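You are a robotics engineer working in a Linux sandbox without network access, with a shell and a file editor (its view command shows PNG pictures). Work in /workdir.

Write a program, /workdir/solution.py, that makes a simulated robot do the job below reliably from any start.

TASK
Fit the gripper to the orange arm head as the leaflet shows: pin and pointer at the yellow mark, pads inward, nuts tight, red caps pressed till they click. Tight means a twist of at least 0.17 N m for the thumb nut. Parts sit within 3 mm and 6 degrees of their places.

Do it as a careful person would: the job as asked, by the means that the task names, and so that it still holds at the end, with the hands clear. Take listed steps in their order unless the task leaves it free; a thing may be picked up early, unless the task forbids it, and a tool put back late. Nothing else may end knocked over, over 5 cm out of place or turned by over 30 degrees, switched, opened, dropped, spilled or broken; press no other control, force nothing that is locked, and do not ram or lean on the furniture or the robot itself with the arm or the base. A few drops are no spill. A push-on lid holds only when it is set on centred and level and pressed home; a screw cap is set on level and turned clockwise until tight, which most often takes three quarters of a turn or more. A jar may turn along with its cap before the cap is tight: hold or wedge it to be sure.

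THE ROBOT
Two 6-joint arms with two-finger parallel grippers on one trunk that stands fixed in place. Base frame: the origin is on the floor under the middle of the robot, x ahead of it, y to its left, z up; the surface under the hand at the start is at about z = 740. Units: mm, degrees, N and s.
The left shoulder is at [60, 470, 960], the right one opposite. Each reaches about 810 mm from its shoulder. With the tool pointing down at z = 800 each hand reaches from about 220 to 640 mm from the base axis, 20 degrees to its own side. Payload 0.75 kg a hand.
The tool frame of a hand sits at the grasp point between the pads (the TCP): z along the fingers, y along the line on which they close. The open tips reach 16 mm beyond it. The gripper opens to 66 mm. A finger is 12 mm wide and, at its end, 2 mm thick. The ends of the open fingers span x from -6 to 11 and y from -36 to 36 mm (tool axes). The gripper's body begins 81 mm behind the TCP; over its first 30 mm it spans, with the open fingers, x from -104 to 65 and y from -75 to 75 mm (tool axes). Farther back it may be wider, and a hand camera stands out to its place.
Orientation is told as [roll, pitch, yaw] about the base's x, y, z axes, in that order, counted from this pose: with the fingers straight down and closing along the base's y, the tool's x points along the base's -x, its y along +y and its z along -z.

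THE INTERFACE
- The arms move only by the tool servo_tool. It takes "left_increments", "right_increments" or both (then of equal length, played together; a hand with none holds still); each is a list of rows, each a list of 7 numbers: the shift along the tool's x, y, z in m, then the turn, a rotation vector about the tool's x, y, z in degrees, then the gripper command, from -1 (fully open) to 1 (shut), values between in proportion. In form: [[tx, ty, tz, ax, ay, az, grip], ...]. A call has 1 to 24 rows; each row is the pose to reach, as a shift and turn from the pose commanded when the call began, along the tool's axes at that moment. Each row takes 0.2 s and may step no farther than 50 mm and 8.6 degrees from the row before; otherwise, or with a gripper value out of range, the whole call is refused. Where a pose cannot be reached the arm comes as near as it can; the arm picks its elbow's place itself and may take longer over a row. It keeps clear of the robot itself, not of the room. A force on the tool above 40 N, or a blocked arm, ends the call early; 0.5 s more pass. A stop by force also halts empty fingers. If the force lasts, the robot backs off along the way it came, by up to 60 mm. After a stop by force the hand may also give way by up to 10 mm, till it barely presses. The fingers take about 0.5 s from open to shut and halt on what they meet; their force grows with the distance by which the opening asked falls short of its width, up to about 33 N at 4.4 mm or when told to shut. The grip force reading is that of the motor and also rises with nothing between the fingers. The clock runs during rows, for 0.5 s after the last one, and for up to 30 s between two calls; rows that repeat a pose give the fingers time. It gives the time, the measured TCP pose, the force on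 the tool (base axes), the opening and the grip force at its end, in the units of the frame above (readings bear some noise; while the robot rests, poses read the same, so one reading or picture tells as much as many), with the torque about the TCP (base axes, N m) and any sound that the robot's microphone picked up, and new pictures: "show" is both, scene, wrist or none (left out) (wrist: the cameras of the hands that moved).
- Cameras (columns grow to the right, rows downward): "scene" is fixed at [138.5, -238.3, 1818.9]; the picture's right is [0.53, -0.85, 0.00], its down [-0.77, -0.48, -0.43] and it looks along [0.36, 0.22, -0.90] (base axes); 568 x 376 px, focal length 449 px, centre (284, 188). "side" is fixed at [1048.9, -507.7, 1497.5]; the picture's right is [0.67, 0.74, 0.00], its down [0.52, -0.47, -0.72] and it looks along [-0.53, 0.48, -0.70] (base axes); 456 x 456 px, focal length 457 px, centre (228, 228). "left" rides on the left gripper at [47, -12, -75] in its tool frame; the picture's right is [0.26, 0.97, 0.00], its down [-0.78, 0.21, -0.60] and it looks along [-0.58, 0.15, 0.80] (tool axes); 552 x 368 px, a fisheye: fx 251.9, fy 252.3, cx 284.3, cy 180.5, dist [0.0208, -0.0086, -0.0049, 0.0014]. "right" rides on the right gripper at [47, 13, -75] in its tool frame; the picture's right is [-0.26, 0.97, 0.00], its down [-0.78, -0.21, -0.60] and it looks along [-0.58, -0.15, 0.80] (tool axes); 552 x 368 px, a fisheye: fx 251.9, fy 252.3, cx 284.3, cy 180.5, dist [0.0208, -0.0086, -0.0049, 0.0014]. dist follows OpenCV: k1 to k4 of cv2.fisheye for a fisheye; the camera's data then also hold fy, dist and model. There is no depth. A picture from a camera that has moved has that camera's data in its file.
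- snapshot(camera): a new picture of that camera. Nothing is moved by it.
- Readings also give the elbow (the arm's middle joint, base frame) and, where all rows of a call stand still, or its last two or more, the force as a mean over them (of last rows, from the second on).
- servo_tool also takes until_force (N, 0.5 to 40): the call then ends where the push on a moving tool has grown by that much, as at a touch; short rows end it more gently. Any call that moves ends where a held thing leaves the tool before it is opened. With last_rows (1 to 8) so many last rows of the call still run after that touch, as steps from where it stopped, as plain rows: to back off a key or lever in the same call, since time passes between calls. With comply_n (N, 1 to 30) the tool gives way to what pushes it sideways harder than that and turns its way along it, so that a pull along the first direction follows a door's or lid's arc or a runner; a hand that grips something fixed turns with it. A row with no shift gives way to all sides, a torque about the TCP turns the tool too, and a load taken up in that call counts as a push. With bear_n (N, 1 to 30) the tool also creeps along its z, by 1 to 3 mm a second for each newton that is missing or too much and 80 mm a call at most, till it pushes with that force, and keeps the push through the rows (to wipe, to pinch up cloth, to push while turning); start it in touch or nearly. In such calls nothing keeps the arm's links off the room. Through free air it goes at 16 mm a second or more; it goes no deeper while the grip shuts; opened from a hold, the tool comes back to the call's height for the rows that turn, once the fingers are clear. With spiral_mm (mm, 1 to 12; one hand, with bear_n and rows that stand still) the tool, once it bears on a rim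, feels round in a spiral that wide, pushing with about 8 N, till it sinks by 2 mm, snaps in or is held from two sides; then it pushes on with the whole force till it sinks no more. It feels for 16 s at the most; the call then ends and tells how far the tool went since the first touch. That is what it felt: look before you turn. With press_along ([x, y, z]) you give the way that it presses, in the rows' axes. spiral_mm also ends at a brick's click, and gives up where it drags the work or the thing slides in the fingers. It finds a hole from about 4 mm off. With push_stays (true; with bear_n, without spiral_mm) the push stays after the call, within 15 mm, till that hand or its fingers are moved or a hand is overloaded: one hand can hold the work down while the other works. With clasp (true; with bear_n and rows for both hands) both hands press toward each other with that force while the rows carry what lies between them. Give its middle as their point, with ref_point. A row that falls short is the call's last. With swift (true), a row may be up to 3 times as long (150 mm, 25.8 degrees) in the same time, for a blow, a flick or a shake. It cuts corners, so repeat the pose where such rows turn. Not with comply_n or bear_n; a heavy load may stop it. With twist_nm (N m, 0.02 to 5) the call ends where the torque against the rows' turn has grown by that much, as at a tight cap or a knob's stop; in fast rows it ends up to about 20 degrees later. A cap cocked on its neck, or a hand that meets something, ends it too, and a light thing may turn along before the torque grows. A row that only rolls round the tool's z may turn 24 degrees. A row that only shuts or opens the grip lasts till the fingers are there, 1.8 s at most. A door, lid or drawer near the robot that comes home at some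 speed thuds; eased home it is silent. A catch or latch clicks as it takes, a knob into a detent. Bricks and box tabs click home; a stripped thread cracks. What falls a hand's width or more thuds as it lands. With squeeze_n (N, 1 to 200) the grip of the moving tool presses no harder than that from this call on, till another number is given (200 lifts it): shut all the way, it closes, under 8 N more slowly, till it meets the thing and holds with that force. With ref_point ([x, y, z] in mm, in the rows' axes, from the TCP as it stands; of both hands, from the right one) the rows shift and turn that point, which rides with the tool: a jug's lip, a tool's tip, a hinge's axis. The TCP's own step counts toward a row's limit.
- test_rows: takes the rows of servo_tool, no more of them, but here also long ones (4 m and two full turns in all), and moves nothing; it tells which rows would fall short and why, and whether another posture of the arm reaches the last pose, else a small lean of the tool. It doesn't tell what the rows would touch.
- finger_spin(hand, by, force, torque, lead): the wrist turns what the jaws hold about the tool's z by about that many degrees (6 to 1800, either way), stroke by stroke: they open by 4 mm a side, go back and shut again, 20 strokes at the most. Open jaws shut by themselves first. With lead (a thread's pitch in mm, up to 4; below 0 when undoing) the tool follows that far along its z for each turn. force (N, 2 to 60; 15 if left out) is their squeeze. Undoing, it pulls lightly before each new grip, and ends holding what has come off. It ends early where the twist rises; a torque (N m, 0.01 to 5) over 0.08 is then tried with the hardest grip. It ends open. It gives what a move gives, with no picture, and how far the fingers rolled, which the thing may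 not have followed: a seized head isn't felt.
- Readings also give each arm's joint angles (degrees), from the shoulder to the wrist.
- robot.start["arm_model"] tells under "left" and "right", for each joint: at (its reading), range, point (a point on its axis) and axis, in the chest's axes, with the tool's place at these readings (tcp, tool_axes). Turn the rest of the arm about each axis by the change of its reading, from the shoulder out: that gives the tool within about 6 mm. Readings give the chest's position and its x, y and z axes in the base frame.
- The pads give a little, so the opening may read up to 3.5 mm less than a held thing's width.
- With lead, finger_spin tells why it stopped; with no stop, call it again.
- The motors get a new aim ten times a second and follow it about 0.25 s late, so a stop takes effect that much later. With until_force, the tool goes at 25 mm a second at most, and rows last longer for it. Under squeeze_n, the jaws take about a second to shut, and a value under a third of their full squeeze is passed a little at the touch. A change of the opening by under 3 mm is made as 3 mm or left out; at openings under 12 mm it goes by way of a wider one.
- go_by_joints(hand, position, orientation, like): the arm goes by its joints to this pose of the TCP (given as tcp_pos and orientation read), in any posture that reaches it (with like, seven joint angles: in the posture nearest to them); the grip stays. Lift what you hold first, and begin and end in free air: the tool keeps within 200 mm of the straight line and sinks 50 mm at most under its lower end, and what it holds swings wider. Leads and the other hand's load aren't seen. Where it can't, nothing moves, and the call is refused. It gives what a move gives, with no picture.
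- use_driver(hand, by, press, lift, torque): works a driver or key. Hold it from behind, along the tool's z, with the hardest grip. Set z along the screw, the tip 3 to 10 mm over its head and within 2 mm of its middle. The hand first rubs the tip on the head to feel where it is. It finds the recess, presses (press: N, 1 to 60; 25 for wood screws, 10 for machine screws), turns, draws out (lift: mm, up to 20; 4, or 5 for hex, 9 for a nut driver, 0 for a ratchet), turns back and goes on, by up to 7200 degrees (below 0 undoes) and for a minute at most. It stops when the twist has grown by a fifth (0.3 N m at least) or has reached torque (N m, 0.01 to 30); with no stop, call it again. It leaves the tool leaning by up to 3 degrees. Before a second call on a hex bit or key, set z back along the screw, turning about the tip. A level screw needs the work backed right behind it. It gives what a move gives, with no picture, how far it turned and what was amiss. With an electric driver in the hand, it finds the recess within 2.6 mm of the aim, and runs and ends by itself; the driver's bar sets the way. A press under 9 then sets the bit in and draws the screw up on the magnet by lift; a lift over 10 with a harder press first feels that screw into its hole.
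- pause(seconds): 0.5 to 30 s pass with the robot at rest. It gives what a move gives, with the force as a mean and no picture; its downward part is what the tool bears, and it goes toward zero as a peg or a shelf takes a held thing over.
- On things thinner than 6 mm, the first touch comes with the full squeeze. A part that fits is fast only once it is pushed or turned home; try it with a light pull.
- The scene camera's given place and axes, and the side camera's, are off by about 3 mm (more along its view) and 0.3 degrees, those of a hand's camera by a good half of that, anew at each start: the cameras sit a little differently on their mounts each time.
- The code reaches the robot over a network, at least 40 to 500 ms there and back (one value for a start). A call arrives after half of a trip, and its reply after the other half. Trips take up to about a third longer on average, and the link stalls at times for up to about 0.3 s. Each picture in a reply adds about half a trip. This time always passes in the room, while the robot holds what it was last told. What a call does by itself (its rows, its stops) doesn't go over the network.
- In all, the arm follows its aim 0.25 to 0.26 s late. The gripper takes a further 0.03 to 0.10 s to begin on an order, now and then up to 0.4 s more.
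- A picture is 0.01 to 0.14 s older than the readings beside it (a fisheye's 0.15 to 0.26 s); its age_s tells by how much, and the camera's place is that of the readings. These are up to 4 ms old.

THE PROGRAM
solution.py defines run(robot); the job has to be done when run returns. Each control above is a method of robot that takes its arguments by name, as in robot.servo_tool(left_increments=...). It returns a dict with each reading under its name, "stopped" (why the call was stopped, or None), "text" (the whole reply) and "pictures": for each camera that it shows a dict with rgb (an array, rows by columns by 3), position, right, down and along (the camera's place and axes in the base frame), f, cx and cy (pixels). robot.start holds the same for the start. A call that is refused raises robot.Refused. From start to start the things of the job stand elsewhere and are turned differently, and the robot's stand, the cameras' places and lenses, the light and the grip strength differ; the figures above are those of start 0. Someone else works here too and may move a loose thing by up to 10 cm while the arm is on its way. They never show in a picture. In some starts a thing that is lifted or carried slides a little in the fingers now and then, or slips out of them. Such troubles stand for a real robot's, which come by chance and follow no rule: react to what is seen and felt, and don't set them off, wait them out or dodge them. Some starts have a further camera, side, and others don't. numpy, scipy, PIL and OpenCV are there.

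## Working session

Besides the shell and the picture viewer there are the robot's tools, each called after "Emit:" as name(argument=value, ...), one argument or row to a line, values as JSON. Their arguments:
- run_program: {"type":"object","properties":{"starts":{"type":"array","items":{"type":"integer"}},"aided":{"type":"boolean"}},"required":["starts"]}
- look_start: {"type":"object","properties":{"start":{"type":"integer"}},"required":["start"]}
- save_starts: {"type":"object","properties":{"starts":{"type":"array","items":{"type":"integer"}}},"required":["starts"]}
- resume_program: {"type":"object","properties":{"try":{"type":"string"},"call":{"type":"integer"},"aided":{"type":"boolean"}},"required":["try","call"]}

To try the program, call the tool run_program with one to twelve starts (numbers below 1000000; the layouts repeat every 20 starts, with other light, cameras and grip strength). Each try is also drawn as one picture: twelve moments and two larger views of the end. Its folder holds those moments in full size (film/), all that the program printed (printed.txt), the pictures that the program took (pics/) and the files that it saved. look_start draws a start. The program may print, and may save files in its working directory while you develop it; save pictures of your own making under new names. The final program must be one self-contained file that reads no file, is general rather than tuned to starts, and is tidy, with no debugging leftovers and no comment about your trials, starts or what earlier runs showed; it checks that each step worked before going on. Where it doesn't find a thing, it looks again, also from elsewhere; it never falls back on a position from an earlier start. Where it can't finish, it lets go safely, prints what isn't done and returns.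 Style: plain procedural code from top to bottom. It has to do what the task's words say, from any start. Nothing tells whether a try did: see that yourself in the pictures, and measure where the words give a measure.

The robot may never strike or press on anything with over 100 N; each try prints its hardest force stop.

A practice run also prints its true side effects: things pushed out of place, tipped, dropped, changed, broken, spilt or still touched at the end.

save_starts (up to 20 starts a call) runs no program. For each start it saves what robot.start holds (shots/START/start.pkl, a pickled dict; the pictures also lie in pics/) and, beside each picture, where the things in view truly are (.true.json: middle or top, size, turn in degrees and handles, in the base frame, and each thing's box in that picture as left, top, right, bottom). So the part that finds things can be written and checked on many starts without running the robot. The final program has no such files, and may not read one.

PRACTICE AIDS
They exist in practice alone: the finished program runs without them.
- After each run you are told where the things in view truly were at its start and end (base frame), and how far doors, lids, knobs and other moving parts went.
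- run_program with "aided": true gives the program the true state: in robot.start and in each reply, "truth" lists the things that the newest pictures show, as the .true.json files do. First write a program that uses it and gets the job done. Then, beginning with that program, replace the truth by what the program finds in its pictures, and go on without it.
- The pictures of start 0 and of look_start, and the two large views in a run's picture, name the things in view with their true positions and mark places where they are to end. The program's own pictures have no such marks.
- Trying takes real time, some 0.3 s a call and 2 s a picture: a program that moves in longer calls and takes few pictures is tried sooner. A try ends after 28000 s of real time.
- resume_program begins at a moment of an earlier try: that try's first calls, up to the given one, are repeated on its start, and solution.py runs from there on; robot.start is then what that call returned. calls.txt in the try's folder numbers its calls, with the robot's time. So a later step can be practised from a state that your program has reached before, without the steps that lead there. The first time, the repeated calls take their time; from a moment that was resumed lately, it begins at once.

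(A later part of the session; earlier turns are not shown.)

```bash
cd /workdir && cat src/d_motion.py
```

```text
# ---------------------------------------------------------------- what is known

world = {}  # the robot, its last readings, the head's pose, and the things on the table and on the head
arms = {}  # for each hand: its last command, its calibration, how its joints trail, and what it holds


def ask(control, **arguments):
    reply = getattr(world["robot"], control)(**arguments)
    if "left_tcp_pos" in reply:
        world["reading"] = reply
    for sound in re.findall("snap|click|pop", str(reply.get("heard", ""))):
        world["clicked"] = sound != "pop"
    return reply


def reading(hand, name):
    return np.array(world["reading"][f"{hand}_{name}"], float)


def read_pose(hand):
    T = pose(reading(hand, "tcp_pos"))
    T[:3, :3] = Rotation.from_euler("xyz", reading(hand, "orientation"), degrees=True).as_matrix()
    return T @ DOWN


def read_joints(hand):
    """The joint readings, sharpened with the finer reading of the tool's pose."""
    q = np.delete(reading(hand, "joint angles"), 2)
    J = jacobian(hand, q)
    return q + np.linalg.solve(J.T @ J + 0.5 * np.eye(6), J.T @ difference(read_pose(hand), forward(hand, q)))


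def joints(hand):
    return read_joints(hand) + arms[hand]["offsets"]


def tool(hand):
    return forward(hand, joints(hand))


def head_model():
    """The head with the parts fitted so far, in its own frame."""
    return HEAD + [s for kind, seat in world["fitted"] for s in placed(MODELS[kind], seat)]


def head_solids():
    return [] if world["head"] is None else placed(head_model(), world["head"])


def obstacles(*but):
    parts = [part for part in world["loose"] if not any(part is other for other in but)]
    return head_solids() + [dict(s, margin=3) for part in parts for s in solids_of(part["kind"], part["pose"])] + [ROBOT_STAND]


def look(camera):
    """A new view from the scene camera or from a hand's camera."""
    picture = ask("snapshot", camera=camera)["pictures"][camera]
    table = table_colour(picture["rgb"])
    if table is not None:
        world["greens"].setdefault(camera, []).append(table)
    greens = world["greens"].get(camera, [np.array([117.0, 150, 122])])
    view = make_view(picture, camera_pose(picture), np.median(greens, 0))
    if camera in HANDS:
        view.update(joints=read_joints(camera), tool=tool(camera), pose=tool(camera) @ arms[camera]["mount"],
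                    jaws=jaw_solids(reading(camera, "grip_width")))
    return view


# ---------------------------------------------------------------- keeping clear

def filled(corners, spacing):
    """Points along a closed outline."""
    return np.concatenate([np.linspace(a, b, int(norm(b - a) / spacing) + 1, endpoint=False)
                           for a, b in zip(corners, np.roll(corners, -1, 0))])


def box_points(x0, x1, y0, y1, z0, z1, spacing=14):
    axes = [np.linspace(a, b, int((b - a) / spacing) + 2) for a, b in ((x0, x1), (y0, y1), (z0, z1))]
    grid = np.stack(np.meshgrid(*axes), -1).reshape(-1, 3)
    return grid[((grid == grid.min(0)) | (grid == grid.max(0))).any(1)]


JAW_POINTS = np.concatenate([filled(jaw_corners([np.interp(-z, -JAW[:, 0], column) for column in JAW.T], 0, 1), 4 - z / 12)
                             for z in (15.5, 12, 8, 4, 0, -4, -9, -14, -20, -26, -32, -38, -46, -52, -58, -68, -80)])
PALM_POINTS = np.concatenate([box_points(-24, 24, -75, 75, -111, -81), box_points(38, 66, -25, 25, -96, -70, 10),
                              box_points(-105, -55, -28, 28, -145, -100), box_points(-34, 34, -34, 34, -235, -125, 40)])
HAND_CORNERS = np.array([[0.6, 0, 15.5, 1], [9.9, 0, 15.5, 1], [68, 0, -67, 1], [-109, 0, -95, 1]])  # lowest when it leans


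def hand_points(openings, load=None):
    """Points on the hand at one or more openings and on what it holds, in the tool frame, and the room that each should keep."""
    jaw = np.concatenate([JAW_POINTS + [0, opening / 2, 0] for opening in np.atleast_1d(openings)])
    points = np.concatenate([jaw, jaw * [1, -1, 1], PALM_POINTS])
    room = 0.06 * np.maximum(norm(points[:, [0, 2]] - TIP[[0, 2], 3], axis=1) - 40, 0)
    outline = carried(load["pose"], OUTLINES[load["kind"]]) if load else np.zeros((0, 3))
    return np.r_[points, outline], np.r_[room, np.zeros(len(outline))]


def clearance(T, shape, solids):
    """The least room left between the hand's shape at this pose and the table, the walls or the solids."""
    points, room = carried(T, shape[0]), shape[1]
    near = within(solids, points.min(0) - 30, points.max(0) + 30)
    walls = [np.maximum(on_map(grid, points), points[:, 2] - top) - 4 for top, grid in world["walls"]]
    return (np.minimum.reduce([distances(near, points), points[:, 2] - TABLE_Z, *walls]) - room).min()


def strain(hand, T):
    """How awkward this tool pose, or each of a stack of poses, is for the arm; infinite where it is out of reach."""
    stretch, q = norm(wrist_reach(hand, T), axis=-1), backward(hand, T)
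    roll, bend, spin = q.T[3:]
    fine = (210 < stretch) & (stretch < 599) & ((JOINT_LOW < q) & (q < JOINT_HIGH)).all(-1) & (bend > 16) & (abs(roll) < 125)
    cost = (np.maximum(stretch - 560, 0) / 26) ** 2 + (np.maximum(40 - bend, 0) / 16) ** 2 + (roll / 90) ** 2 + (spin / 200) ** 2
    return np.where(fine, cost, np.inf)


def within_reach(hand, T, stretch=600.5):
    """The pose, drawn in towards the shoulder where it lies too far out."""
    d = wrist_reach(hand, T)
    share = min(np.sqrt(max(stretch ** 2 - d[2] ** 2, 0)) / np.hypot(d[0], d[1]), 1)
    return pose((share - 1) * d * [1, 1, 0]) @ T


def straight(hand, start, goal, step):
    """Joint angles along the straight way from one tool pose to another."""
    way = difference(goal @ TIP, start @ TIP)
    count = int(max(norm(way[:3]) / step, norm(way[3:]) * 4 / step)) + 1
    poses = [pose((start @ TIP)[:3, 3] + share * way[:3], share * way[3:]) @ pose(turn=twist(start)[3:]) @ inv(TIP)
             for share in np.arange(1, count + 1) / count]
    return [backward(hand, within_reach(hand, T)) for T in poses]


def swing(hand, start, end, step):
    """Joint angles along the even way from one posture to another."""
    poses = [forward(hand, q) for q in np.linspace(start, end, 9)]
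    ways = np.array([difference(b, a) for a, b in zip(poses, poses[1:])])
    count = int(max(8 * norm(ways[:, :3], axis=1).max(), 40 * norm(ways[:, 3:], axis=1).max(), 5 * abs(end - start).max()) / step) + 1
    return list(np.linspace(start, end, count + 1)[1:])


def route(hand, goal):
    """A way to the goal that keeps clear of everything: up, across and down again, no higher than it has to."""
    arm, start, solids = arms[hand], tool(hand), obstacles()
    shape, step = hand_points(reading(hand, "grip_width"), arm["load"]), 24 if arm["load"] else 34
    ends = np.array([start[:3, 3], goal[:3, 3]])
    least = min(clearance(T, shape, solids) for T in (start, goal))
    best = (-np.inf, None)
    for level in range(int(ends[:, 2].min()), 1180, 30):
        up, over = (within_reach(hand, raised(T, max(level - T[2, 3], 0))) for T in (start, goal))
        path = straight(hand, start, up, step * 0.6)
        path += swing(hand, path[-1], backward(hand, over), step) + straight(hand, over, goal, step * 0.6)
        spare = np.inf
        for q in [q for a, b in zip([path[0]] + path, path) for q in ((a + b) / 2, b)]:
            T = forward(hand, q)
            wanted = min(22, least - 1 + 0.35 * norm(ends[:, :2] - T[:2, 3], axis=1).min())
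            spare = min(spare, clearance(T, shape, solids) - wanted, (q - JOINT_LOW).min() + 2, (JOINT_HIGH - q).min() + 2)
            if spare < best[0]:
                break
        if spare >= 0:
            return path
        best = max(best, (spare, path), key=lambda option: option[0])
    if best[0] < -6:
        raise Trouble(f"the {hand} hand has no clear way")
    return best[1]


# ---------------------------------------------------------------- moving
# Each joint sags under its load and, by friction, stops short of its command; the commands allow for both. Rows count
# from the commanded pose, which is not told, so it is reckoned anew after each free move.

WEIGHT = dict(plate=0.25, body=1.3)  # as a share of an arm link's
STIFFNESS = np.array([2.4, 3.5, 2.4, 0.5, 0.5, 0.5])  # N m for a degree


def trail(hand, q):
    """For each joint in this posture: how far it sags beyond its command, and how far friction holds it back."""
    frames, load = links(hand, q), arms[hand]["load"]
    points = np.array([F[:3, 3] for F in frames])
    masses = ((1, (points[1] + points[2]) / 2, 2), (1, (points[2] + points[3]) / 2, 3), (1.2, (3 * points[5] + points[6]) / 4, 6),
              (WEIGHT.get(load["kind"], 0) if load else 0, points[6], 6))
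    lever = -sum(mass * jacobian(hand, q, point)[2] * (np.arange(6) < count) for mass, point, count in masses)
    return lever * [0, 0.066, 0.07, 0.4, 0.3, 0], abs(lever) * [0, 0.028, 0.012, 0, 0, 0] + [0.31, 0.17, 0.34, 0.05, 0.08, 0.18]


def send(hand, poses, **options):
    """Command these poses of the tool, one for each row. Gives the last reply."""
    arm, steps = arms[hand], []
    for T in poses:
        last = steps[-1] if steps else arm["sent"]
        way = twist(inv(last) @ T)
        count = int(max(norm(way[:3]) / 48, norm(way[3:]) / 8.3)) + 1
        steps += [last @ pose(way[:3] * i / count, way[3:] * i / count) for i in range(1, count + 1)]
    for first in range(0, len(steps), 24):
        batch = steps[first:first + 24]
        rows = [[*(twist(inv(arm["sent"]) @ T) * [1e-3, 1e-3, 1e-3, 1, 1, 1]).tolist(), 1 - arm["opening"] / 33] for T in batch]
        reply = ask("servo_tool", **{f"{hand}_increments": rows}, **options)
        arm["sent"] = batch[-1]
        if reply["stopped"]:
            arm["sent"] = read_pose(hand)
            break
        if "out of reach" in reply["text"]:
            arm["sent"] = forward(hand, read_joints(hand) - trail(hand, joints(hand))[0])
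            return dict(reply, stopped="out of reach")
    return reply


def follow(hand, path, free=True, push=0.0, **options):
    """Take the joints along this path, which is free if it ends in free air, with a downward push (N) for all or each row."""
    arm, here, way, commands = arms[hand], joints(hand), np.zeros(6), []
    for q, force in zip(path, np.broadcast_to(push, len(path))):
        moves = abs(q - here) > 0.025
        way, here = np.where(moves, np.sign(q - here), way), np.where(moves, q, here)
        sag, friction = trail(hand, q)
        torques = -force * np.degrees(jacobian(hand, q, (forward(hand, q) @ TIP)[:3, 3])[2]) / 1000
        commands.append(q - arm["offsets"] - sag + way * friction + torques / STIFFNESS)
    reply = send(hand, [forward(hand, q) for q in commands], **options)
    if free and not reply["stopped"]:
        miss = joints(hand) - path[-1]
        chance = np.clip(miss, -0.5, 0.5) * [0.2, 0.2, 0.2, 0.5, 0.5, 0.5] * abs(way) + np.clip(miss, -friction, friction) * (way == 0)
        arm["sent"] = forward(hand, commands[-1] + miss - chance)
    return reply


def glide(hand, goal, step=8.0, **options):
    return follow(hand, straight(hand, tool(hand), goal, step), **options)


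def travel(hand, goal):
    for other in HANDS:
        if other != hand and norm(goal[:3, 3] - rest_pose(hand)[:3, 3]) > 1:
            park(other)
    reply = follow(hand, route(hand, goal))
    if reply["stopped"]:
        raise Trouble(f"the {hand} arm was stopped: {reply['stopped']}")


def settle(hand, goal, point=TIP, within=0.8, tries=4):
    """Bring a point of the tool to where it lies at the goal; its height matters least. Gives the miss that is left."""
    weight = np.array([1, 1, 0.3, 1, 1, 1])
    for attempt in range(tries + 1):
        q = joints(hand)
        now = forward(hand, q) @ point
        miss = difference(goal @ point, now) * weight
        if attempt == tries or max(norm(miss[:3]), norm(miss[3:])) < within:
            return norm(miss[:3])
        J = jacobian(hand, q, now[:3, 3]) * weight[:, None]
        step = np.linalg.solve(J.T @ J + 0.1 * np.eye(6), J.T @ miss)
        follow(hand, [q + step / 2, q + step])


def grip(hand, opening, rows=3, **options):
    """Open or shut the fingers while the arm rests."""
    arms[hand]["opening"] = float(np.clip(opening, 0, 66))
    return send(hand, [arms[hand]["sent"]] * rows, **options)


def vantages(hand, kind, T, distance, solids):
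    """Tool poses from which this hand's camera sees a part at this pose well, best first and well apart."""
    middle, outline = middle_of(kind, T), carried(T, OUTLINES[kind]) + [0, 0, 1]
    heading, shape, options, chosen = np.degrees(np.arctan2(*(middle - shoulder(hand))[1::-1])), hand_points(66), [], []
    for yaw, lean, more in itertools.product(range(-75, 76, 25), (-30, -10, 10, 25, 40, 55), (0, 30, 70)):
        stand = tool_at(middle, heading + yaw, lean) @ pose((0.25 * (distance + more), 0, -distance - more))
        if np.isfinite(strain(hand, stand)) and clearance(stand, shape, solids) > 15:
            eye = (stand @ arms[hand]["mount"])[:3, 3]
            hidden = (cast(solids, eye, outline - eye)[0] < 1).mean()
            options.append((0.4 * strain(hand, stand) + 8 * hidden + more / 40 + (lean / 50) ** 2, stand, eye))
    for _, stand, eye in sorted(options, key=lambda option: option[0]):
        if all(norm(eye - other) > 90 for _, other in chosen):
            chosen.append((stand, eye))
    return [stand for stand, _ in chosen]


def look_from(hand, stand):
    travel(hand, stand)
    grip(hand, 66, 2)
    return look(hand)


def rest_pose(hand):
    return tool_at((100, 225 * SIDE[hand], 1030), -80 * SIDE[hand])


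def take_over(hand):
    """Go to the rest pose by the joints; from then on the commanded pose is known."""
    T = rest_pose(hand)
    ask("go_by_joints", hand=hand, position=T[:3, 3].tolist(),
        orientation=Rotation.from_matrix((T @ DOWN)[:3, :3]).as_euler("xyz", degrees=True).tolist())
    arms[hand]["sent"] = T


def park(hand):
    if norm(tool(hand)[:3, 3] - rest_pose(hand)[:3, 3]) > 60:
        travel(hand, rest_pose(hand))
        take_over(hand)


# ---------------------------------------------------------------- calibration
# The joints stand some degrees from where they are read. Pictures of the flange tell by how much.

def refine_calibration():
    """Fit the head's pose, the joints' offsets and the cameras' mounts to all sightings of the head."""
    def unpack(x):
        own = {hand: (y[:6], arms[hand]["given mount"] @ pose(y[6:9], y[9:])) for hand, y in zip(HANDS, x[4:].reshape(2, 12))}
        return upright(*x[:4]), own

    def misses(x):
        head, own = unpack(x)
        seen = [weight @ twist(inv(head) @ forward(hand, q + own[hand][0]) @ own[hand][1] @ T)
                for hand, q, T, weight in world["sightings"]]
        return np.r_[np.concatenate(seen), (x - world["first guess"]) / spread]

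    spread = np.r_[7, 7, 1, 0.4, np.tile([1, 1, 1, 4, 4, 4, 1.2, 1.2, 1.2, 0.2, 0.2, 0.2], 2)]
    world["calibration"] = least_squares(misses, world["calibration"], loss="soft_l1", f_scale=2, x_scale=spread, max_nfev=12).x
    world["head"], own = unpack(world["calibration"])
    for hand in HANDS:
        arms[hand]["offsets"], arms[hand]["mount"] = own[hand]


def sight_head(hand, view, rough):
    """Measure the head in this view and add that to the calibration. Tells whether it was seen well."""
    model, T = head_model(), world["head"]
    axis = pose(view["pose"][:3, 3]) @ pose(turn=twist(view["tool"])[3:])
    turns = (-6, -3, 0, 3, 6) if rough else (0,)
    T = max((match_colours(view, model, axis @ pose(turn=(0, 0, turn)) @ inv(axis) @ T, 54 if rough else 24, ground=None)
             for turn in turns), key=lambda match: match[0])[1]
    starts = [T @ pose(turn=(0, 0, turn)) for turn in (0, -3, 3)] + [world["head"]]
    T = max((fit_edges(view, model, T, (10, 10, 10, 4, 4, 4), (8, 6, 4, 3, 2, 1.5)) for T in starts), key=lambda fit: fit[0])[1]
    found, T, information = fit_edges(view, model, T, (10, 10, 10, 4, 4, 4), (2, 1.5, 1, 1))
    if found < 0.6:
        return False
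    doubt = 4 * inv(information + 1e-4 * np.eye(6)) + np.diag([0.25, 0.25, 0.25, 0.05, 0.05, 0.05]) ** 2
    world["sightings"].append((hand, view["joints"], inv(view["pose"]) @ T, np.linalg.cholesky(inv(doubt)).T))
    refine_calibration()
    return True


def calibrate(hand):
    """Look at the flange from several postures that differ as much as possible."""
    centre, solids, shape = world["head"][:3, 3], obstacles(), hand_points(66)
    heading = np.degrees(np.arctan2(*(centre - shoulder(hand))[1::-1]))
    stands = [(yaw, lean, back) for yaw in (0, -35, 35, -65, 65) for lean in (25, 10, 35, -10) for back in (125, 85)]
    poses = [tool_at(centre, heading + yaw, lean) @ pose((-22, 0, -back)) for yaw, lean, back in stands]
    poses = [within_reach(hand, T, 585) for T in poses if norm(within_reach(hand, T, 585)[:3, 3] - T[:3, 3]) < 50]
    poses = [T for T in poses if strain(hand, T) < 4.5 and clearance(T, shape, solids) > 22]
    tried, good = [], 0
    while good < 5 and len(tried) < min(len(poses), 12):
        aim = max(poses, key=lambda T: min(norm(backward(hand, T) - q) for q in tried)) if good else poses[len(tried)]
        tried.append(backward(hand, aim))
        good += sight_head(hand, look_from(hand, within_reach(hand, raised(aim, 0 if good else 20))), rough=good < 2)
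    if good < 3:
        raise Trouble(f"the {hand} hand's camera does not see the flange well")
```

```bash
cd /workdir && cat src/e_plan.py
```

```text
# ---------------------------------------------------------------- keeping track of the loose parts
# A loose part has a kind, a pose, and the ground that it rests on (None: it is stuck in its seat).

# The steps of the leaflet: each part and its seat on the head.
STEPS = [("pin", upright(0, -PIN_Y, -14.5)), ("ring", upright(0, 0, -13.5)), ("plate", upright(0, 0, 0, -90)),
         ("body", upright(0, 0, 12, -90)), ("washer", upright(0, -STUD_Y, 20)), ("washer", upright(0, STUD_Y, 20)),
         ("nut", upright(0, -STUD_Y, 29)), ("nut", upright(0, STUD_Y, 29)),
         ("finger", upright(POST_X, 0, 59.5, -90)), ("finger", upright(-POST_X, 0, 59.5, 90)),
         ("cap", upright(POST_X, 0, 71.7)), ("cap", upright(-POST_X, 0, 71.7))]


def kinds_left():
    return [kind for kind, _ in STEPS[len(world["fitted"]):]]


def known(kind):
    return [part for part in world["loose"] if part["kind"] == kind]


def missing(kind):
    return kinds_left().count(kind) - len(known(kind))


def overlap(a, b):
    return distances(solids_of(b["kind"], b["pose"]), middle_of(a["kind"], a["pose"])[None] * [1, 1, 0])[0] < 8


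def note_parts(view):
    """Bring the list of loose parts up to date with this view."""
    head, eye, kinds = head_solids(), view["pose"][:3, 3], sorted(set(kinds_left()))
    area = (world["walls"][0][1] > 6) & (world["table"] > 4) & (np.hypot(MAP_X - eye[0], MAP_Y - eye[1]) < 450)
    parts = find_parts(view, kinds, head, area)
    for kind in world["fallen"].intersection(kinds):
        parts += find_fallen(view, kind, obstacles(*known(kind)), area)
    for part in world["loose"]:
        kind, T, ground = part["kind"], part["pose"], part["ground"]
        if not ground or norm(T[:3, 3] - eye) > 420 or share_shown(view, kind, T, obstacles(part)) < 0.7:
            parts.append(dict(part, fresh=not ground))
        elif match_colours(view, model_of(kind, T), T, 12, head, ground)[0] > 0.45:
            parts.append(dict(part, fresh=True, sure=0.8 * part["sure"]))
    world["loose"] = kept = []
    for part in sorted(parts, key=lambda part: -part["sure"]):
        if missing(part["kind"]) and part["sure"] > 0.25 and not any(overlap(part, p) or overlap(p, part) for p in kept):
            kept.append(part)


def overview(hand, variant):
    """Views of the table on this hand's side, from places that differ with the variant."""
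    y, yaw = ((250, 0), (130, -25), (370, 15), (60, -50))[variant % 4]
    views = []
    for x, lean in ((260, 0), (390, 0), (500, 5)):
        T = within_reach(hand, tool_at((x - 15 * (variant % 3), y * SIDE[hand], 985), yaw * SIDE[hand], lean), 590)
        if np.isfinite(strain(hand, T)):
            views.append(look_from(hand, T))
    return views


def search(kind, count, rounds):
    """Look over the table, from ever new places, till so many parts of this kind are known."""
    for attempt in range(rounds):
        if len(known(kind)) >= count:
            return
        if attempt == 2:
            world["fallen"].add(kind)
        world["searches"] += 1
        for view in overview(HANDS[world["searches"] % 2], world["searches"] // 2):
            note_parts(view)


def recover(hand, kind):
    """Look for a part that has dropped: below the hand, then round the head, then all over the table."""
    world["fallen"].add(kind)
    below = upright(*(tool(hand) @ TIP)[:2, 3], TABLE_Z)
    places = [world["head"]] if distances(head_solids(), below[None, :3, 3])[0] < 0 else [below, world["head"]]
    for place in places:
        for stand in vantages(hand, kind, place, 130, obstacles())[:3]:
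            if missing(kind):
                note_parts(look_from(hand, stand))
    search(kind, kinds_left().count(kind), 4)


# ---------------------------------------------------------------- choosing a hand and a grip
# The flange lies at the edge of the arms' reach, so the tool mostly has to lean. A part that no hand can both take and
# fit is first set down in a better place, and one that has fallen over is stood up by the same means.

# Where the fingertips go on each part: x, y, the height from above and from below, the tool's turns, the part's width,
# and how far the tool may lean against the part's upright.
HOLDS = {"pin": [(0, 0, 15.3, 9.7, (0,), 12, 90)], "ring": [(0, 0, 14.8, 9.2, (0,), 28, 90)],
         "plate": [(0, 0, 2, 2, (0, 180), 50, 54)],
         "body": [(0, 0, 20, 20, (90, 270), 40, 54), (29, 0, 1.5, 1.5, (0, 180), 32, 54), (-29, 0, 1.5, 1.5, (0, 180), 32, 54)],
         "washer": [(0, 0, 1.5, 1.5, (0,), 22, 54)], "nut": [(0, 0, 11, 22, (0,), 24, 180)],
         "finger": [(0, -19.6, 33, 33, (90, 270), 24, 180), (0, -21.6, 35, 45, (0, 180), 12.7, 90)],
         "cap": [(0, 0, 6, 13, (0,), 18, 180)]}
MOST_LEAN = dict.fromkeys(MODELS, 55) | dict(finger=91, cap=91)  # a cap behind its finger is only reached from the side

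# How far above its seat each part first meets what takes it.
DEPTH = dict(pin=14.5, ring=13.5, plate=37, body=25, washer=17, nut=8, finger=21, cap=9.5)
HOVER = 7.0
FIRST_TURN = 40  # a nut is turned this far before the fingers first let go of it


def grasps(kind):
    """All ways to hold a part, each with the tool's pose in the part's frame."""
    ways = []
    for x, y, low, high, yaws, width, most in HOLDS[kind]:
        for yaw, lean in itertools.product(yaws, range(-min(most, 174), most + 1, 6)):
            height = np.interp(abs(lean), (0, 50, 130, 180), (low, low + 3.8, high - 3.8, high))
            beyond = 4 * np.sign(lean) * (55 < abs(lean) < 125)
            ways.append(dict(tool=upright(x, y, height, yaw) @ tool_at((beyond, 0, 0), 0, lean), width=width, lean=lean,
                             effort=abs(x) / 10))
    return ways


def symmetries(kind):
    """The turns about its own axes that leave a part as it is."""
    turns = [pose(turn=(0, 0, turn)) for turn in (range(0, 360, 5) if kind in ROUND else (0,))]
    flip = pose(2 * MIDDLES[kind], (0, 180, 0))
    return np.array(turns + [T @ flip for T in turns if kind in REVERSIBLE])


GRASPS, SYMMETRIES = ({kind: table(kind) for kind in MODELS} for table in (grasps, symmetries))


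def gap(grasp, ground):
    """How far the fingers open round a part that rests on this ground, or in its seat."""
    return min(grasp["width"] + (16 if ground == "table" else 11 if ground else 7 if grasp["lean"] < 55 else -1), 66)


def stands_at(hand, kind, place, ways):
    """For each of these grasps: the tool poses that hold a part at this place, and how awkward each is for the arm."""
    T = place["pose"]
    stands = (T @ SYMMETRIES[kind]) @ np.array([grasp["tool"] for grasp in ways])[:, None]
    lean = np.degrees(np.arctan2(-stands[..., 2, 0], -stands[..., 2, 2]))
    fine = (abs(stands[..., 2, 1]) < 0.07) & (abs(lean) < MOST_LEAN[kind])
    fine[fine] = (stands[fine][:, 2] @ HAND_CORNERS.T).min(1) > TABLE_Z
    if place["ground"]:
        onward, weight, blind = pose((0, 0, 40)), 0.5, 0
    else:
        onward = T @ pose((0, 0, DEPTH[kind] + HOVER), (0, 0, -FIRST_TURN * (kind == "nut"))) @ inv(T)
        weight, blind = 1, (np.minimum(lean[fine], 0) / 20) ** 2
    costs = np.full(fine.shape, np.inf)
    costs[fine] = weight * (strain(hand, stands[fine]) + strain(hand, onward @ stands[fine])) + (lean[fine] / 45) ** 2 + blind
    return stands, costs


def best_stand(hand, kind, place, grasp, solids):
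    """The cost of holding a part at this place with this grasp, clear of the solids, and the tool's best pose for that."""
    (stands,), (costs,) = stands_at(hand, kind, place, [grasp])
    shape, best = hand_points([gap(grasp, place["ground"]), grasp["width"] - 3]), (np.inf, None)
    for i in np.argsort(costs):
        if costs[i] >= best[0] - 0.05:
            break
        room = clearance(raised(stands[i], 6), shape, solids)
        cost = costs[i] + (max(6 - room, 0) / 2) ** 2
        if cost < best[0] and room > 0.2 and clearance(stands[i], shape, solids) > 0.2:
            best = (cost, stands[i])
    return best


def free_places(kind, rests, solids):
    """Places near the table's middle, and for a cap on the flange, where this part would rest clear of the others."""
    spots = np.array([(x, y, TABLE_Z) for x in range(270, 560, 20) for y in range(-400, 401, 20)], float)
    room = np.minimum.reduce([distances(solids, spots), on_map(world["walls"][0][1], spots), on_map(world["table"], spots) - 15])
    rank, chosen = np.hypot(spots[:, 0] - 330, spots[:, 1]) - 3 * np.minimum(room - SIZES[kind], 45), []
    for spot in spots[[i for i in np.argsort(rank) if room[i] > 0.85 * SIZES[kind] + 8]]:
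        if len(chosen) < 12 and all(norm(spot - other) > 70 for other in chosen):
            chosen.append(spot)
    places = [dict(pose=spun(kind, resting(kind, rest, spot), turn), ground="table")
              for spot in chosen for rest in rests for turn in ((0,) if spins_freely(kind, rest) else range(0, 360, 30))]
    if kind == "cap":
        places += [dict(pose=world["head"] @ upright(a * x, b * y, 0), ground="grey")
                   for a, b in itertools.product((1, -1), (1, -1)) for x, y in ((49, 44), (40, 52))]
    return places


def plan(part, seat):
    """The first move of the cheapest chain of moves that takes this part to its seat; its cost is infinite if there is none.

    The chain runs through a graph of places and of ways to hold the part. Its links are checked for room when first used.
    """
    kind, solids = part["kind"], obstacles(part)
    rests = [np.eye(4)] + (FALLEN[kind] if part["pose"][2, 2] < 0.9 else [])
    places = [part, dict(pose=world["head"] @ seat, ground=None)] + free_places(kind, rests, solids)
    ways, count, stands = list(itertools.product(HANDS, GRASPS[kind])), len(places), {}
    extra = np.add.outer([2 + world["detours"] + (place["pose"][2, 2] < 0.9) for place in places], [g["effort"] for _, g in ways])
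    extra[0] += [sum(2 * np.exp(-((grasp["lean"] - lean) / 10) ** 2) for used, lean in world["tried"] if used == hand) for hand, grasp in ways]
    costs = extra + [np.concatenate([stands_at(hand, kind, place, GRASPS[kind])[1].min(1) for hand in HANDS]) for place in places]
    rows, columns = np.nonzero(np.isfinite(costs))
    graph = csr_matrix((costs[rows, columns], (rows, count + columns)), (count + len(ways),) * 2)
    while True:
        totals, following = dijkstra(graph, directed=False, indices=1, return_predecessors=True)
        if not np.isfinite(totals[0]):
            return dict(cost=np.inf, hand=HANDS[int(part["pose"][1, 3] < 0)])
        chain = [0]
        while chain[-1] != 1:
            chain.append(following[chain[-1]])
        fresh = [(place, way - count) for place, way in map(sorted, zip(chain, chain[1:])) if (place, way - count) not in stands]
        if not fresh:
            way, target = chain[1] - count, chain[2]
            return dict(cost=totals[0], hand=ways[way][0], grasp=ways[way][1], start=stands[0, way], end=stands[target, way],
                        ground=places[target]["ground"])
        for place, way in fresh:
            cost, stands[place, way] = best_stand(ways[way][0], kind, places[place], ways[way][1], solids)
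            graph[place, count + way] = cost + extra[place, way]
```

```bash
cd /workdir && cat src/f_job.py
```

```text
# ---------------------------------------------------------------- measuring close by

def measure_head(view, seat, others=()):
    """The head's pose as this view shows it, surest near this seat."""
    head = world["head"]
    return fit_edges(view, head_model(), head, (2, 2, 1.5, 0.4, 0.4, 0.5), (6, 4, 3, 2, 1.5, 1), others, head @ seat)[1]


def locate(view, kind, near, heights=(0,)):
    """Look for a part at about this pose on the head, or at one of these heights straight above it.

    Gives how well it shows, its pose on the head, and the head's pose.
    """
    model, options = MODELS[kind], []
    head = measure_head(view, near, placed(model, world["head"] @ near))
    solids, spread = placed(head_model(), head), (0.25, 0.25, 3) if len(heights) > 1 else (2, 2, 0.2)
    for height in heights:
        found, T, _ = fit_edges(view, model, head @ raised(near, height), (*spread, 0.3, 0.3, 1), (5, 3, 2, 1.5, 1), solids)
        colours = match_colours(view, model, T, 0.5, solids, ground=None)[0]
        score = found * min(colours / 0.55, 1) * (1 if height == heights[0] else 0.9)
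        options.append((score, inv(head) @ T, head))
    return max(options, key=lambda option: option[0])


def inspect(hand, kind, seat, heights):
    """Look at a seat from where the hand is and, till the part shows clearly there, from other places. Gives as locate."""
    best = locate(look(hand), kind, seat, heights)
    if best[0] < 0.68:
        for stand in vantages(hand, kind, world["head"] @ seat, 50 + SIZES[kind], obstacles())[:3]:
            best = max(best, locate(look_from(hand, stand), kind, seat, heights), key=lambda option: option[0])
            if best[0] >= 0.68:
                break
    return best


def holding(hand):
    load = arms[hand]["load"]
    return load is not None and abs(reading(hand, "grip_width") - load["width"] + 1) < 4.5


def measure_load(hand, view):
    """Measure where the held part sits between the fingers. It counts as having slid only where that fits clearly better."""
    load = arms[hand]["load"]
    if not holding(hand):
        raise Trouble(f"the {load['kind']} is not between the fingers")
    model, T, tip = MODELS[load["kind"]], view["tool"] @ load["pose"], view["tool"] @ TIP
    best = fit_edges(view, model, T, (1, 1, 1, 0.2, 0.2, 0.3), (4, 3, 2, 1.5, 1, 1), pivot=tip)[:2]
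    slides = [(0, 0, 0), (0, 4, 0), (0, 8, 0), (0, -4, 0), (-4, 0, 0), (4, 0, 0), (4, 4, 0), (0, 0, 10), (0, 0, -10)]
    fits = [fit_edges(view, model, tip @ pose((x, 0, z), (0, turn, 0)) @ inv(tip) @ T, (3, 1, 3, 1, 6, 1), (5, 3, 2, 1.5, 1), pivot=tip)[:2]
            for x, z, turn in slides]
    slid = max(fits, key=lambda fit: fit[0])
    found, T = slid if slid[0] > best[0] + 0.14 else best
    load["pose"] = inv(view["tool"]) @ T
    return found


# ---------------------------------------------------------------- taking a part and setting it down

def examine(hand, part):
    """Look at a part that may have fallen over from several sides, to tell how it rests."""
    kind, solids = part["kind"], obstacles(part)
    views = [look_from(hand, stand) for stand in vantages(hand, kind, part["pose"], 50, solids)[:3]]
    if views:
        score, T = tell_rest(views[::-1], kind, middle_of(kind, part["pose"]), solids, part["ground"])
        if score > 0.55:
            part["pose"] = T


def choose(kind, seat):
    """The part of this kind that is easiest to fit, freshly seen from close by, and its next move."""
    for part in world["loose"]:
        part["fresh"] = False
    for attempt in range(7):
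        search(kind, 1, 8)
        if not known(kind):
            break
        options = [(part, plan(part, seat)) for part in known(kind)]
        part, move = min(options, key=lambda option: option[1]["cost"] - 1.5 * option[0]["fresh"] - 5 * option[0]["sure"])
        hand = move["hand"]
        stands = vantages(hand, kind, part["pose"], 75 + 0.7 * SIZES[kind], obstacles(part))
        near = part["fresh"] and norm(tool(hand)[:3, 3] - part["pose"][:3, 3]) < 250
        if stands and part["ground"] == "table" and not near:
            note_parts(look_from(hand, stands[attempt // 2 % len(stands)]))
            continue
        if kind in world["fallen"] and kind in FALLEN and part["ground"]:
            examine(hand, part)
            move = plan(part, seat)
        if np.isfinite(move["cost"]):
            return part, move
        part["sure"] -= 0.2
        raise Trouble(f"no hand can take and fit the {kind}")
    raise Trouble(f"the {kind} was not found")


def take(part, move):
    """Measure the part from just above, grip it and lift it."""
    hand, grasp, kind, solids = move["hand"], move["grasp"], part["kind"], obstacles(part)
    part["pose"], opening = move["start"] @ inv(grasp["tool"]), max(gap(grasp, part["ground"]), grasp["width"] + 4)
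    shape = hand_points(max(opening, 32))
    height = next((height for height in (26, 40, 54) if clearance(raised(move["start"], height - 4), shape, solids) > 6), 66)
    grip(hand, max(opening, 32), 1)
    travel(hand, within_reach(hand, raised(move["start"], height)))
    settle(hand, within_reach(hand, raised(move["start"], height)), within=2, tries=2)
    if part["ground"]:
        score, T = measure_part(look(hand), kind, part["pose"], solids, part["ground"])
    else:
        score, T, head = locate(look(hand), kind, inv(world["head"]) @ part["pose"])
        T = head @ T
    if score < 0.55 or norm(middle_of(kind, T) - middle_of(kind, part["pose"])) > 14 or abs(difference(T, part["pose"])[5]) > 15:
        part["sure"] -= 0.3
        raise Trouble(f"the {kind} is not where it was seen")
    part["pose"], stand = T, T @ grasp["tool"]
    settle(hand, within_reach(hand, raised(stand, height - 4)), within=1, tries=3)
    grip(hand, opening, 1)
    glide(hand, stand, 4, free=False)
    if (tool(hand) - stand)[2, 3] < 7:
        settle(hand, stand, within=1.1, tries=3)
    if (tool(hand) - stand)[2, 3] > 4:
        glide(hand, raised(stand, height))
        raise Trouble(f"the fingers did not get down to the {kind}")
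    grip(hand, 0, 4)
    held = inv(tool(hand)) @ T
    held[1, 3] = inv(grasp["tool"])[1, 3] + OFF_CENTRE
    arms[hand]["load"] = dict(grasp, kind=kind, pose=pose(held[:3, 3], twist(inv(grasp["tool"]))[3:]))
    if not holding(hand):
        let_go(hand, part["ground"])
        world["fallen"].add(kind)
        raise Trouble(f"the fingers missed the {kind}")
    world["loose"] = [other for other in world["loose"] if other is not part]
    glide(hand, raised(stand, 30 if part["ground"] else DEPTH[kind] + 12), 6)
    measure_load(hand, look(hand))


def height_above(hand, place):
    return (tool(hand) @ arms[hand]["load"]["pose"] - place)[2, 3]


def lower(hand, place, height, push=None):
    """Take the held part to this height above its place, and push down there. Gives the height that it has got to.

    The arm only moves up or down. The wrist, which has the least friction, makes up for what the part is off to the side.
    Without a push, the move is taken to end in free air.
    """
    start, level = tool(hand), [0, 1, 5]
    held = start @ arms[hand]["load"]["pose"]
    miss, J = difference(raised(place, height), held), jacobian(hand, joints(hand), held[:3, 3])[:, 3:]
    trim = 0.7 * np.linalg.solve(J[level].T @ J[level] + 0.4 * np.eye(3), J[level].T @ miss[level])
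    path = [q + np.r_[0, 0, 0, trim] for q in straight(hand, start, raised(start, miss[2] - J[2] @ trim), 2.0)]
    forces = list(np.linspace(0, push, 4 + int(push / 4))) if push else []
    follow(hand, path + path[-1:] * len(forces), push is None, [0] * len(path) + forces)
    if not holding(hand):
        raise Trouble(f"the {arms[hand]['load']['kind']} has left the fingers")
    return height_above(hand, place)


def let_go(hand, ground=None):
    """Open the fingers a little and draw them back."""
    load = arms[hand]["load"]
    grip(hand, max(gap(load, ground), load["width"] + 2.5), 3)
    arms[hand]["load"] = None
    glide(hand, raised(tool(hand) @ pose((0, 0, -40)), 8), 6)


def set_down(hand, place, ground):
    """Set the held part down at this pose, on the table or on the flange, and see that it stays so."""
    load, solids = arms[hand]["load"], obstacles()
    travel(hand, raised(place, 20) @ inv(load["pose"]))
    measure_load(hand, look(hand))
    settle(hand, raised(place, 14) @ inv(load["pose"]), load["pose"], 1.5, 2)
    lower(hand, place, 6)
    if lower(hand, place, -1, 1.5) > 6:
        lower(hand, place, 40, 0)
        raise Trouble(f"something is in the way of the {load['kind']}")
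    let_go(hand, ground)
    score, T = measure_part(look(hand), load["kind"], place, solids, ground)
    world["loose"].append(dict(kind=load["kind"], pose=T if score > 0.55 else place, ground=ground, sure=0.75))
    if score <= 0.55:
        world["fallen"].add(load["kind"])


def put_aside(hand):
    """Set the held part down on a free spot, upright if it can be."""
    load, solids = arms[hand]["load"], obstacles()
    kind, grasp = load["kind"], dict(load, tool=inv(load["pose"]))
    for rests, height in itertools.product(([np.eye(4)], FALLEN.get(kind, [])), (0, 2.5, 5)):
        options = [(*best_stand(hand, kind, dict(place, pose=raised(place["pose"], height)), grasp, solids), place["ground"])
                   for place in free_places(kind, rests, solids)]
        cost, stand, ground = min(options, key=lambda option: option[0], default=(np.inf, None, None))
        if np.isfinite(cost):
            return set_down(hand, raised(stand @ load["pose"], -height), ground)
    raise Trouble(f"there is no place to set the {kind} down")


# ---------------------------------------------------------------- fitting a part

def sight_seat(hand, seat):
    """Measure the held part and the head in one picture. Gives the seat's pose."""
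    load, view = arms[hand]["load"], look(hand)
    measure_load(hand, view)
    held = view["tool"] @ load["pose"]
    place = measure_head(view, seat, placed(MODELS[load["kind"]], held)) @ seat
    if load["kind"] in ROUND:
        load["pose"] = load["pose"] @ pose(turn=(0, 0, yaw_of(inv(held) @ place)))
    return place


def align(hand, seat):
    """Hold the part just above its seat, by sight. Gives the seat's pose as seen from there."""
    load = arms[hand]["load"]
    place, height = world["head"] @ seat, DEPTH[load["kind"]] + HOVER
    for _ in range(4):
        stand = place @ inv(load["pose"])
        if norm(wrist_reach(hand, raised(stand, height))) > 603 or clearance(stand, hand_points(load["width"] - 2), head_solids()) < -2.5:
            raise Trouble(f"the {load['kind']} cannot be fitted as it is held")
        if off_centre(hand, place) > 8:
            travel(hand, raised(stand, height + 8))
        settle(hand, raised(stand, height), load["pose"], 1.8, 3)
        place = sight_seat(hand, seat)
        miss = twist(inv(raised(place, height)) @ tool(hand) @ load["pose"])
        if norm(miss[:2]) < 4 and norm(miss[3:]) < 2:
            settle(hand, raised(place, height - 1) @ inv(load["pose"]), load["pose"], 1.6, 2)
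            return place
    raise Trouble(f"the {load['kind']} does not come to rest over its seat")


def off_centre(hand, place):
    return norm((tool(hand) @ arms[hand]["load"]["pose"] - place)[:2, 3])


def enter(hand, place):
    """Lower the held part onto its seat and push lightly. Tells whether it has gone in; a nut, whether its thread has taken."""
    kind = arms[hand]["load"]["kind"]
    depth = DEPTH[kind]
    for _ in range(3):
        lower(hand, place, min(height_above(hand, place) - 0.5, depth + 3))
        if off_centre(hand, place) < 1 or height_above(hand, place) < depth + 2:
            break
    height = lower(hand, place, depth - 2, 2.5)
    if kind == "nut":
        return off_centre(hand, place) < 1.7 and start_thread(hand, place)
    if height > depth - 4.5:
        height = lower(hand, place, height - 1.5, 4)
    return height < depth - 4 and off_centre(hand, place) < 3.5


def slide_home(hand, place):
    """Take a part that has gone in down to its seat, pushing a little harder where it sticks. Tells whether it got there."""
    height, push = height_above(hand, place), 2
    while height > 1.5 and push < 9 and off_centre(hand, place) < 4.5:
        before, height = height, lower(hand, place, max(height - 9, -1), push)
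        push += 2 * (before - height < 1.5)
    return lower(hand, place, height, 0) < 4 and off_centre(hand, place) < 4.5


def press_home(hand, place):
    """Press the held cap down, ever harder, then ease off. Tells whether it clicked."""
    for force in (6, 12, 16, 21, 27):
        if not world["clicked"]:
            lower(hand, place, height_above(hand, place) - 1, force)
    lower(hand, place, height_above(hand, place), 0)
    return world["clicked"]


def insert(hand, seat):
    """Put the held part into its seat; a nut only onto its stud. Where it lands on the rim, lift it and try again nearby."""
    kind, world["clicked"] = arms[hand]["load"]["kind"], False
    for aim in [(0, 0)] * 3 + [(1, 0), (-1, 0), (0, 1), (0, -1), (0, 0), (-1.6, -1), (1.6, 1), (1.6, -1), (-1.6, 1)]:
        place = pose((*aim, 0)) @ align(hand, seat)
        if enter(hand, place):
            if kind == "nut" or (press_home if kind == "cap" else slide_home)(hand, place):
                return
        lower(hand, tool(hand) @ arms[hand]["load"]["pose"], DEPTH[kind] + HOVER - height_above(hand, place), 0)
    raise Trouble(f"the {kind} does not go into its seat")


# ---------------------------------------------------------------- turning a nut
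# The tool leans, so it swings round the stud's axis, stroke by stroke. Once the nut is tight, the fingers slip over its
# twelve corners, and the twist rises and falls every 30 degrees.

PITCH = 1.25
TIGHT = 0.17 + 0.11  # N m: the twist asked for, and what the joints' friction adds to the reading


def turn(hand, place, angle, push=0.0):
    """Swing the tool clockwise round the stud, following the thread. Gives the twist that it holds at the end."""
    T, axis = tool(hand), pose(place[:3, 3])
    poses = [axis @ pose((0, 0, -step * PITCH / 360), (0, 0, -step)) @ inv(axis) @ T for step in range(8, angle + 1, 8)]
    follow(hand, [backward(hand, within_reach(hand, T, 603)) for T in poses], False, push)
    return reading(hand, "torque")[2]


def start_thread(hand, place):
    """Give the held nut its first turn, and try it with a light pull. Tells whether it stays on its stud."""
    turn(hand, place, FIRST_TURN, 2)
    start = tool(hand)
    glide(hand, raised(start, 4), 2, free=False, push=-3)
    if (tool(hand) - start)[2, 3] > 2.5 and holding(hand):
        return False
    glide(hand, start, free=False)
    return True


def longest_stroke(hand, place):
    """The tool's yaws and its lean for the longest clockwise stroke that this hand can make on a nut."""
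    heading = np.degrees(np.arctan2(*(place[:3, 3] - shoulder(hand))[1::-1]))
    solids, shape, best = obstacles(), hand_points(34), ([], 0)
    for lean in (0, 8, 16, 24, 31, 38):
        yaws = []
        for yaw in np.arange(heading + 88, heading - 89, -8):
            T = tool_at(place[:3, 3] + [0, 0, 12], yaw, lean)
            yaws = yaws + [yaw] if strain(hand, raised(T, DEPTH["nut"])) < 6 and clearance(T, shape, solids) > 1.5 else []
            if len(yaws) > len(best[0]) + 2 * (lean > 16):
                best = (yaws, lean)
    return best


def tighten(seat):
    """Screw down the nut that stands on this stud till it takes the twist asked for."""
    strokes = {hand: longest_stroke(hand, world["head"] @ seat) for hand in HANDS}
    hand = max(HANDS, key=lambda hand: len(strokes[hand][0]))
    yaws, lean = strokes[hand]
    stroke = 8 * (len(yaws) - 1)
    if stroke < 40:
        raise Trouble("no hand can turn the nut")
    above = tool_at((world["head"] @ seat)[:3, 3] + [0, 0, 48], yaws[len(yaws) // 2], lean)
    grip(hand, 34, 1)
    travel(hand, above)
    score, nut, head = locate(look(hand), "nut", seat, (7, 3.5, 0))
    place, left = (head, np.clip((nut - seat)[2, 3], 0, 8)) if score > 0.55 else (world["head"], 7)
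    place, way, tight = place @ seat, yaws[len(yaws) // 2::-1], False
    glide(hand, tool_at(place[:3, 3] + [0, 0, 12 + left], way[0], lean), 5)
    while not tight and left > -4:
        poses = [tool_at(place[:3, 3] + [0, 0, 12 + max(left, 0)], yaw, lean) for yaw in way]
        follow(hand, [backward(hand, T) for T in poses])
        settle(hand, poses[-1], within=1.5, tries=2)
        grip(hand, 0, 3)
        if abs(reading(hand, "grip_width") - 23) > 3:
            break
        twists = [turn(hand, place, 8) for _ in range(4 if left < 2 else 0)]
        tight = max(twists, default=0) > TIGHT
        turn(hand, place, min(stroke - 8 * len(twists), 32 if tight else stroke), 2 if left > 6 else 0)
        grip(hand, 34, 2)
        left, way = left - stroke * PITCH / 360, yaws[::-1]
    grip(hand, 34, 1)
    glide(hand, raised(tool(hand), 40), 6)
    score, nut, _ = inspect(hand, "nut", seat, (0, 3.5, 7))
    if not tight or score < 0.55 or (nut - seat)[2, 3] > 2:
        raise Trouble("the nut is not tight")


# ---------------------------------------------------------------- the job

def check_seat(hand, kind, seat):
    """See that the part which this hand has just left sits in its seat; a nut only on its stud."""
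    score, T, _ = inspect(hand, kind, seat, (7, 3.5) if kind == "nut" else np.arange(0, DEPTH[kind] + 2, 4))
    if score < 0.55:
        recover(hand, kind)
        raise Trouble(f"the {kind} does not show in its seat")
    if kind != "nut" and norm((T - seat)[:3, 3]) > 3.5 or kind == "cap" and not world["clicked"]:
        world["loose"].append(dict(kind=kind, pose=world["head"] @ T, ground=None, sure=1.0))
        raise Trouble(f"the {kind} is not down in its seat")


def bring(kind, seat):
    """Take a part of this kind to its seat, by way of other places if need be."""
    for world["detours"] in range(6):
        part, move = choose(kind, seat)
        hand, place = move["hand"], move["end"] @ inv(move["grasp"]["tool"])
        world["tried"].append((hand, move["grasp"]["lean"]))
        take(part, move)
        if move["ground"]:
            set_down(hand, place, move["ground"])
            world["tried"].pop()
            continue
        try:
            insert(hand, inv(world["head"]) @ place)
        except Trouble:
            if holding(hand) or off_centre(hand, place) > 10:
                raise
        let_go(hand)
        return check_seat(hand, kind, seat)
    raise Trouble(f"the {kind} does not get to its seat")


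def free_hands():
    """After a step that did not work: set down what the hands still hold, and look for what they have lost."""
    for hand in HANDS:
        load = arms[hand]["load"]
        if holding(hand):
            put_aside(hand)
        elif load:
            arms[hand]["load"] = None
            recover(hand, load["kind"])


def persist(step, *arguments, tries=3):
    """Do a step, and do it again where it does not work."""
    for attempt in range(1, tries + 1):
        try:
            free_hands()
            return step(*arguments)
        except (Trouble, world["robot"].Refused) as trouble:
            if attempt == tries:
                raise Trouble(trouble)
            print(f"Trying again: {trouble}")


def begin(robot):
    world.update(robot=robot, reading=robot.start, greens={}, head=None, fitted=[], loose=[], fallen=set(), walls=[],
                 searches=1, clicked=False)
    for hand in HANDS:
        mount = pose((47.15, -12.5 * SIDE[hand], -75.4), twist(inv(read_pose(hand)) @ camera_pose(robot.start["pictures"][hand]))[3:])
        arms[hand] = {"given mount": mount, "mount": mount, "offsets": np.zeros(6), "load": None, "opening": 66.0}
    for hand in HANDS:
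        take_over(hand)


def survey():
    """Find the head, calibrate both arms on it, and map the table and the parts."""
    views = [look("scene")]
    score, head = find_head(views[0])
    for hand in HANDS:
        if score < 0.5:
            score, head = best_of([(score, head)] + [find_head(view) for view in overview(hand, 1)])
    if score < 0.5:
        raise Trouble("the arm head was not found")
    world.update(head=head, sightings=[], calibration=np.r_[head[:3, 3], yaw_of(head), np.zeros(24)])
    world["first guess"] = world["calibration"].copy()
    for hand in HANDS:
        calibrate(hand)
        views += overview(hand, 0)
    world["table"], world["walls"] = map_table(views, head_solids())
    for view in views[1:]:
        note_parts(view)


def fit_part(kind, seat):
    world["tried"] = []
    persist(bring, kind, seat, tries=7)
    if kind == "nut":
        persist(tighten, seat)
    world["fitted"].append((kind, seat))


def withdraw(hand):
    """Set down what this hand holds, and take it to its rest."""
    if holding(hand):
        put_aside(hand)
    arms[hand]["load"] = None
    park(hand)


def run(robot):
    begin(robot)
    try:
        persist(survey)
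        for kind, seat in STEPS:
            fit_part(kind, seat)
    except Trouble as trouble:
        print(f"Not done: {', '.join(kinds_left())} ({trouble})")
    for hand in HANDS:
        try:
            withdraw(hand)
        except (Trouble, robot.Refused) as trouble:
            print(f"The {hand} hand is not at its rest ({trouble})")
```

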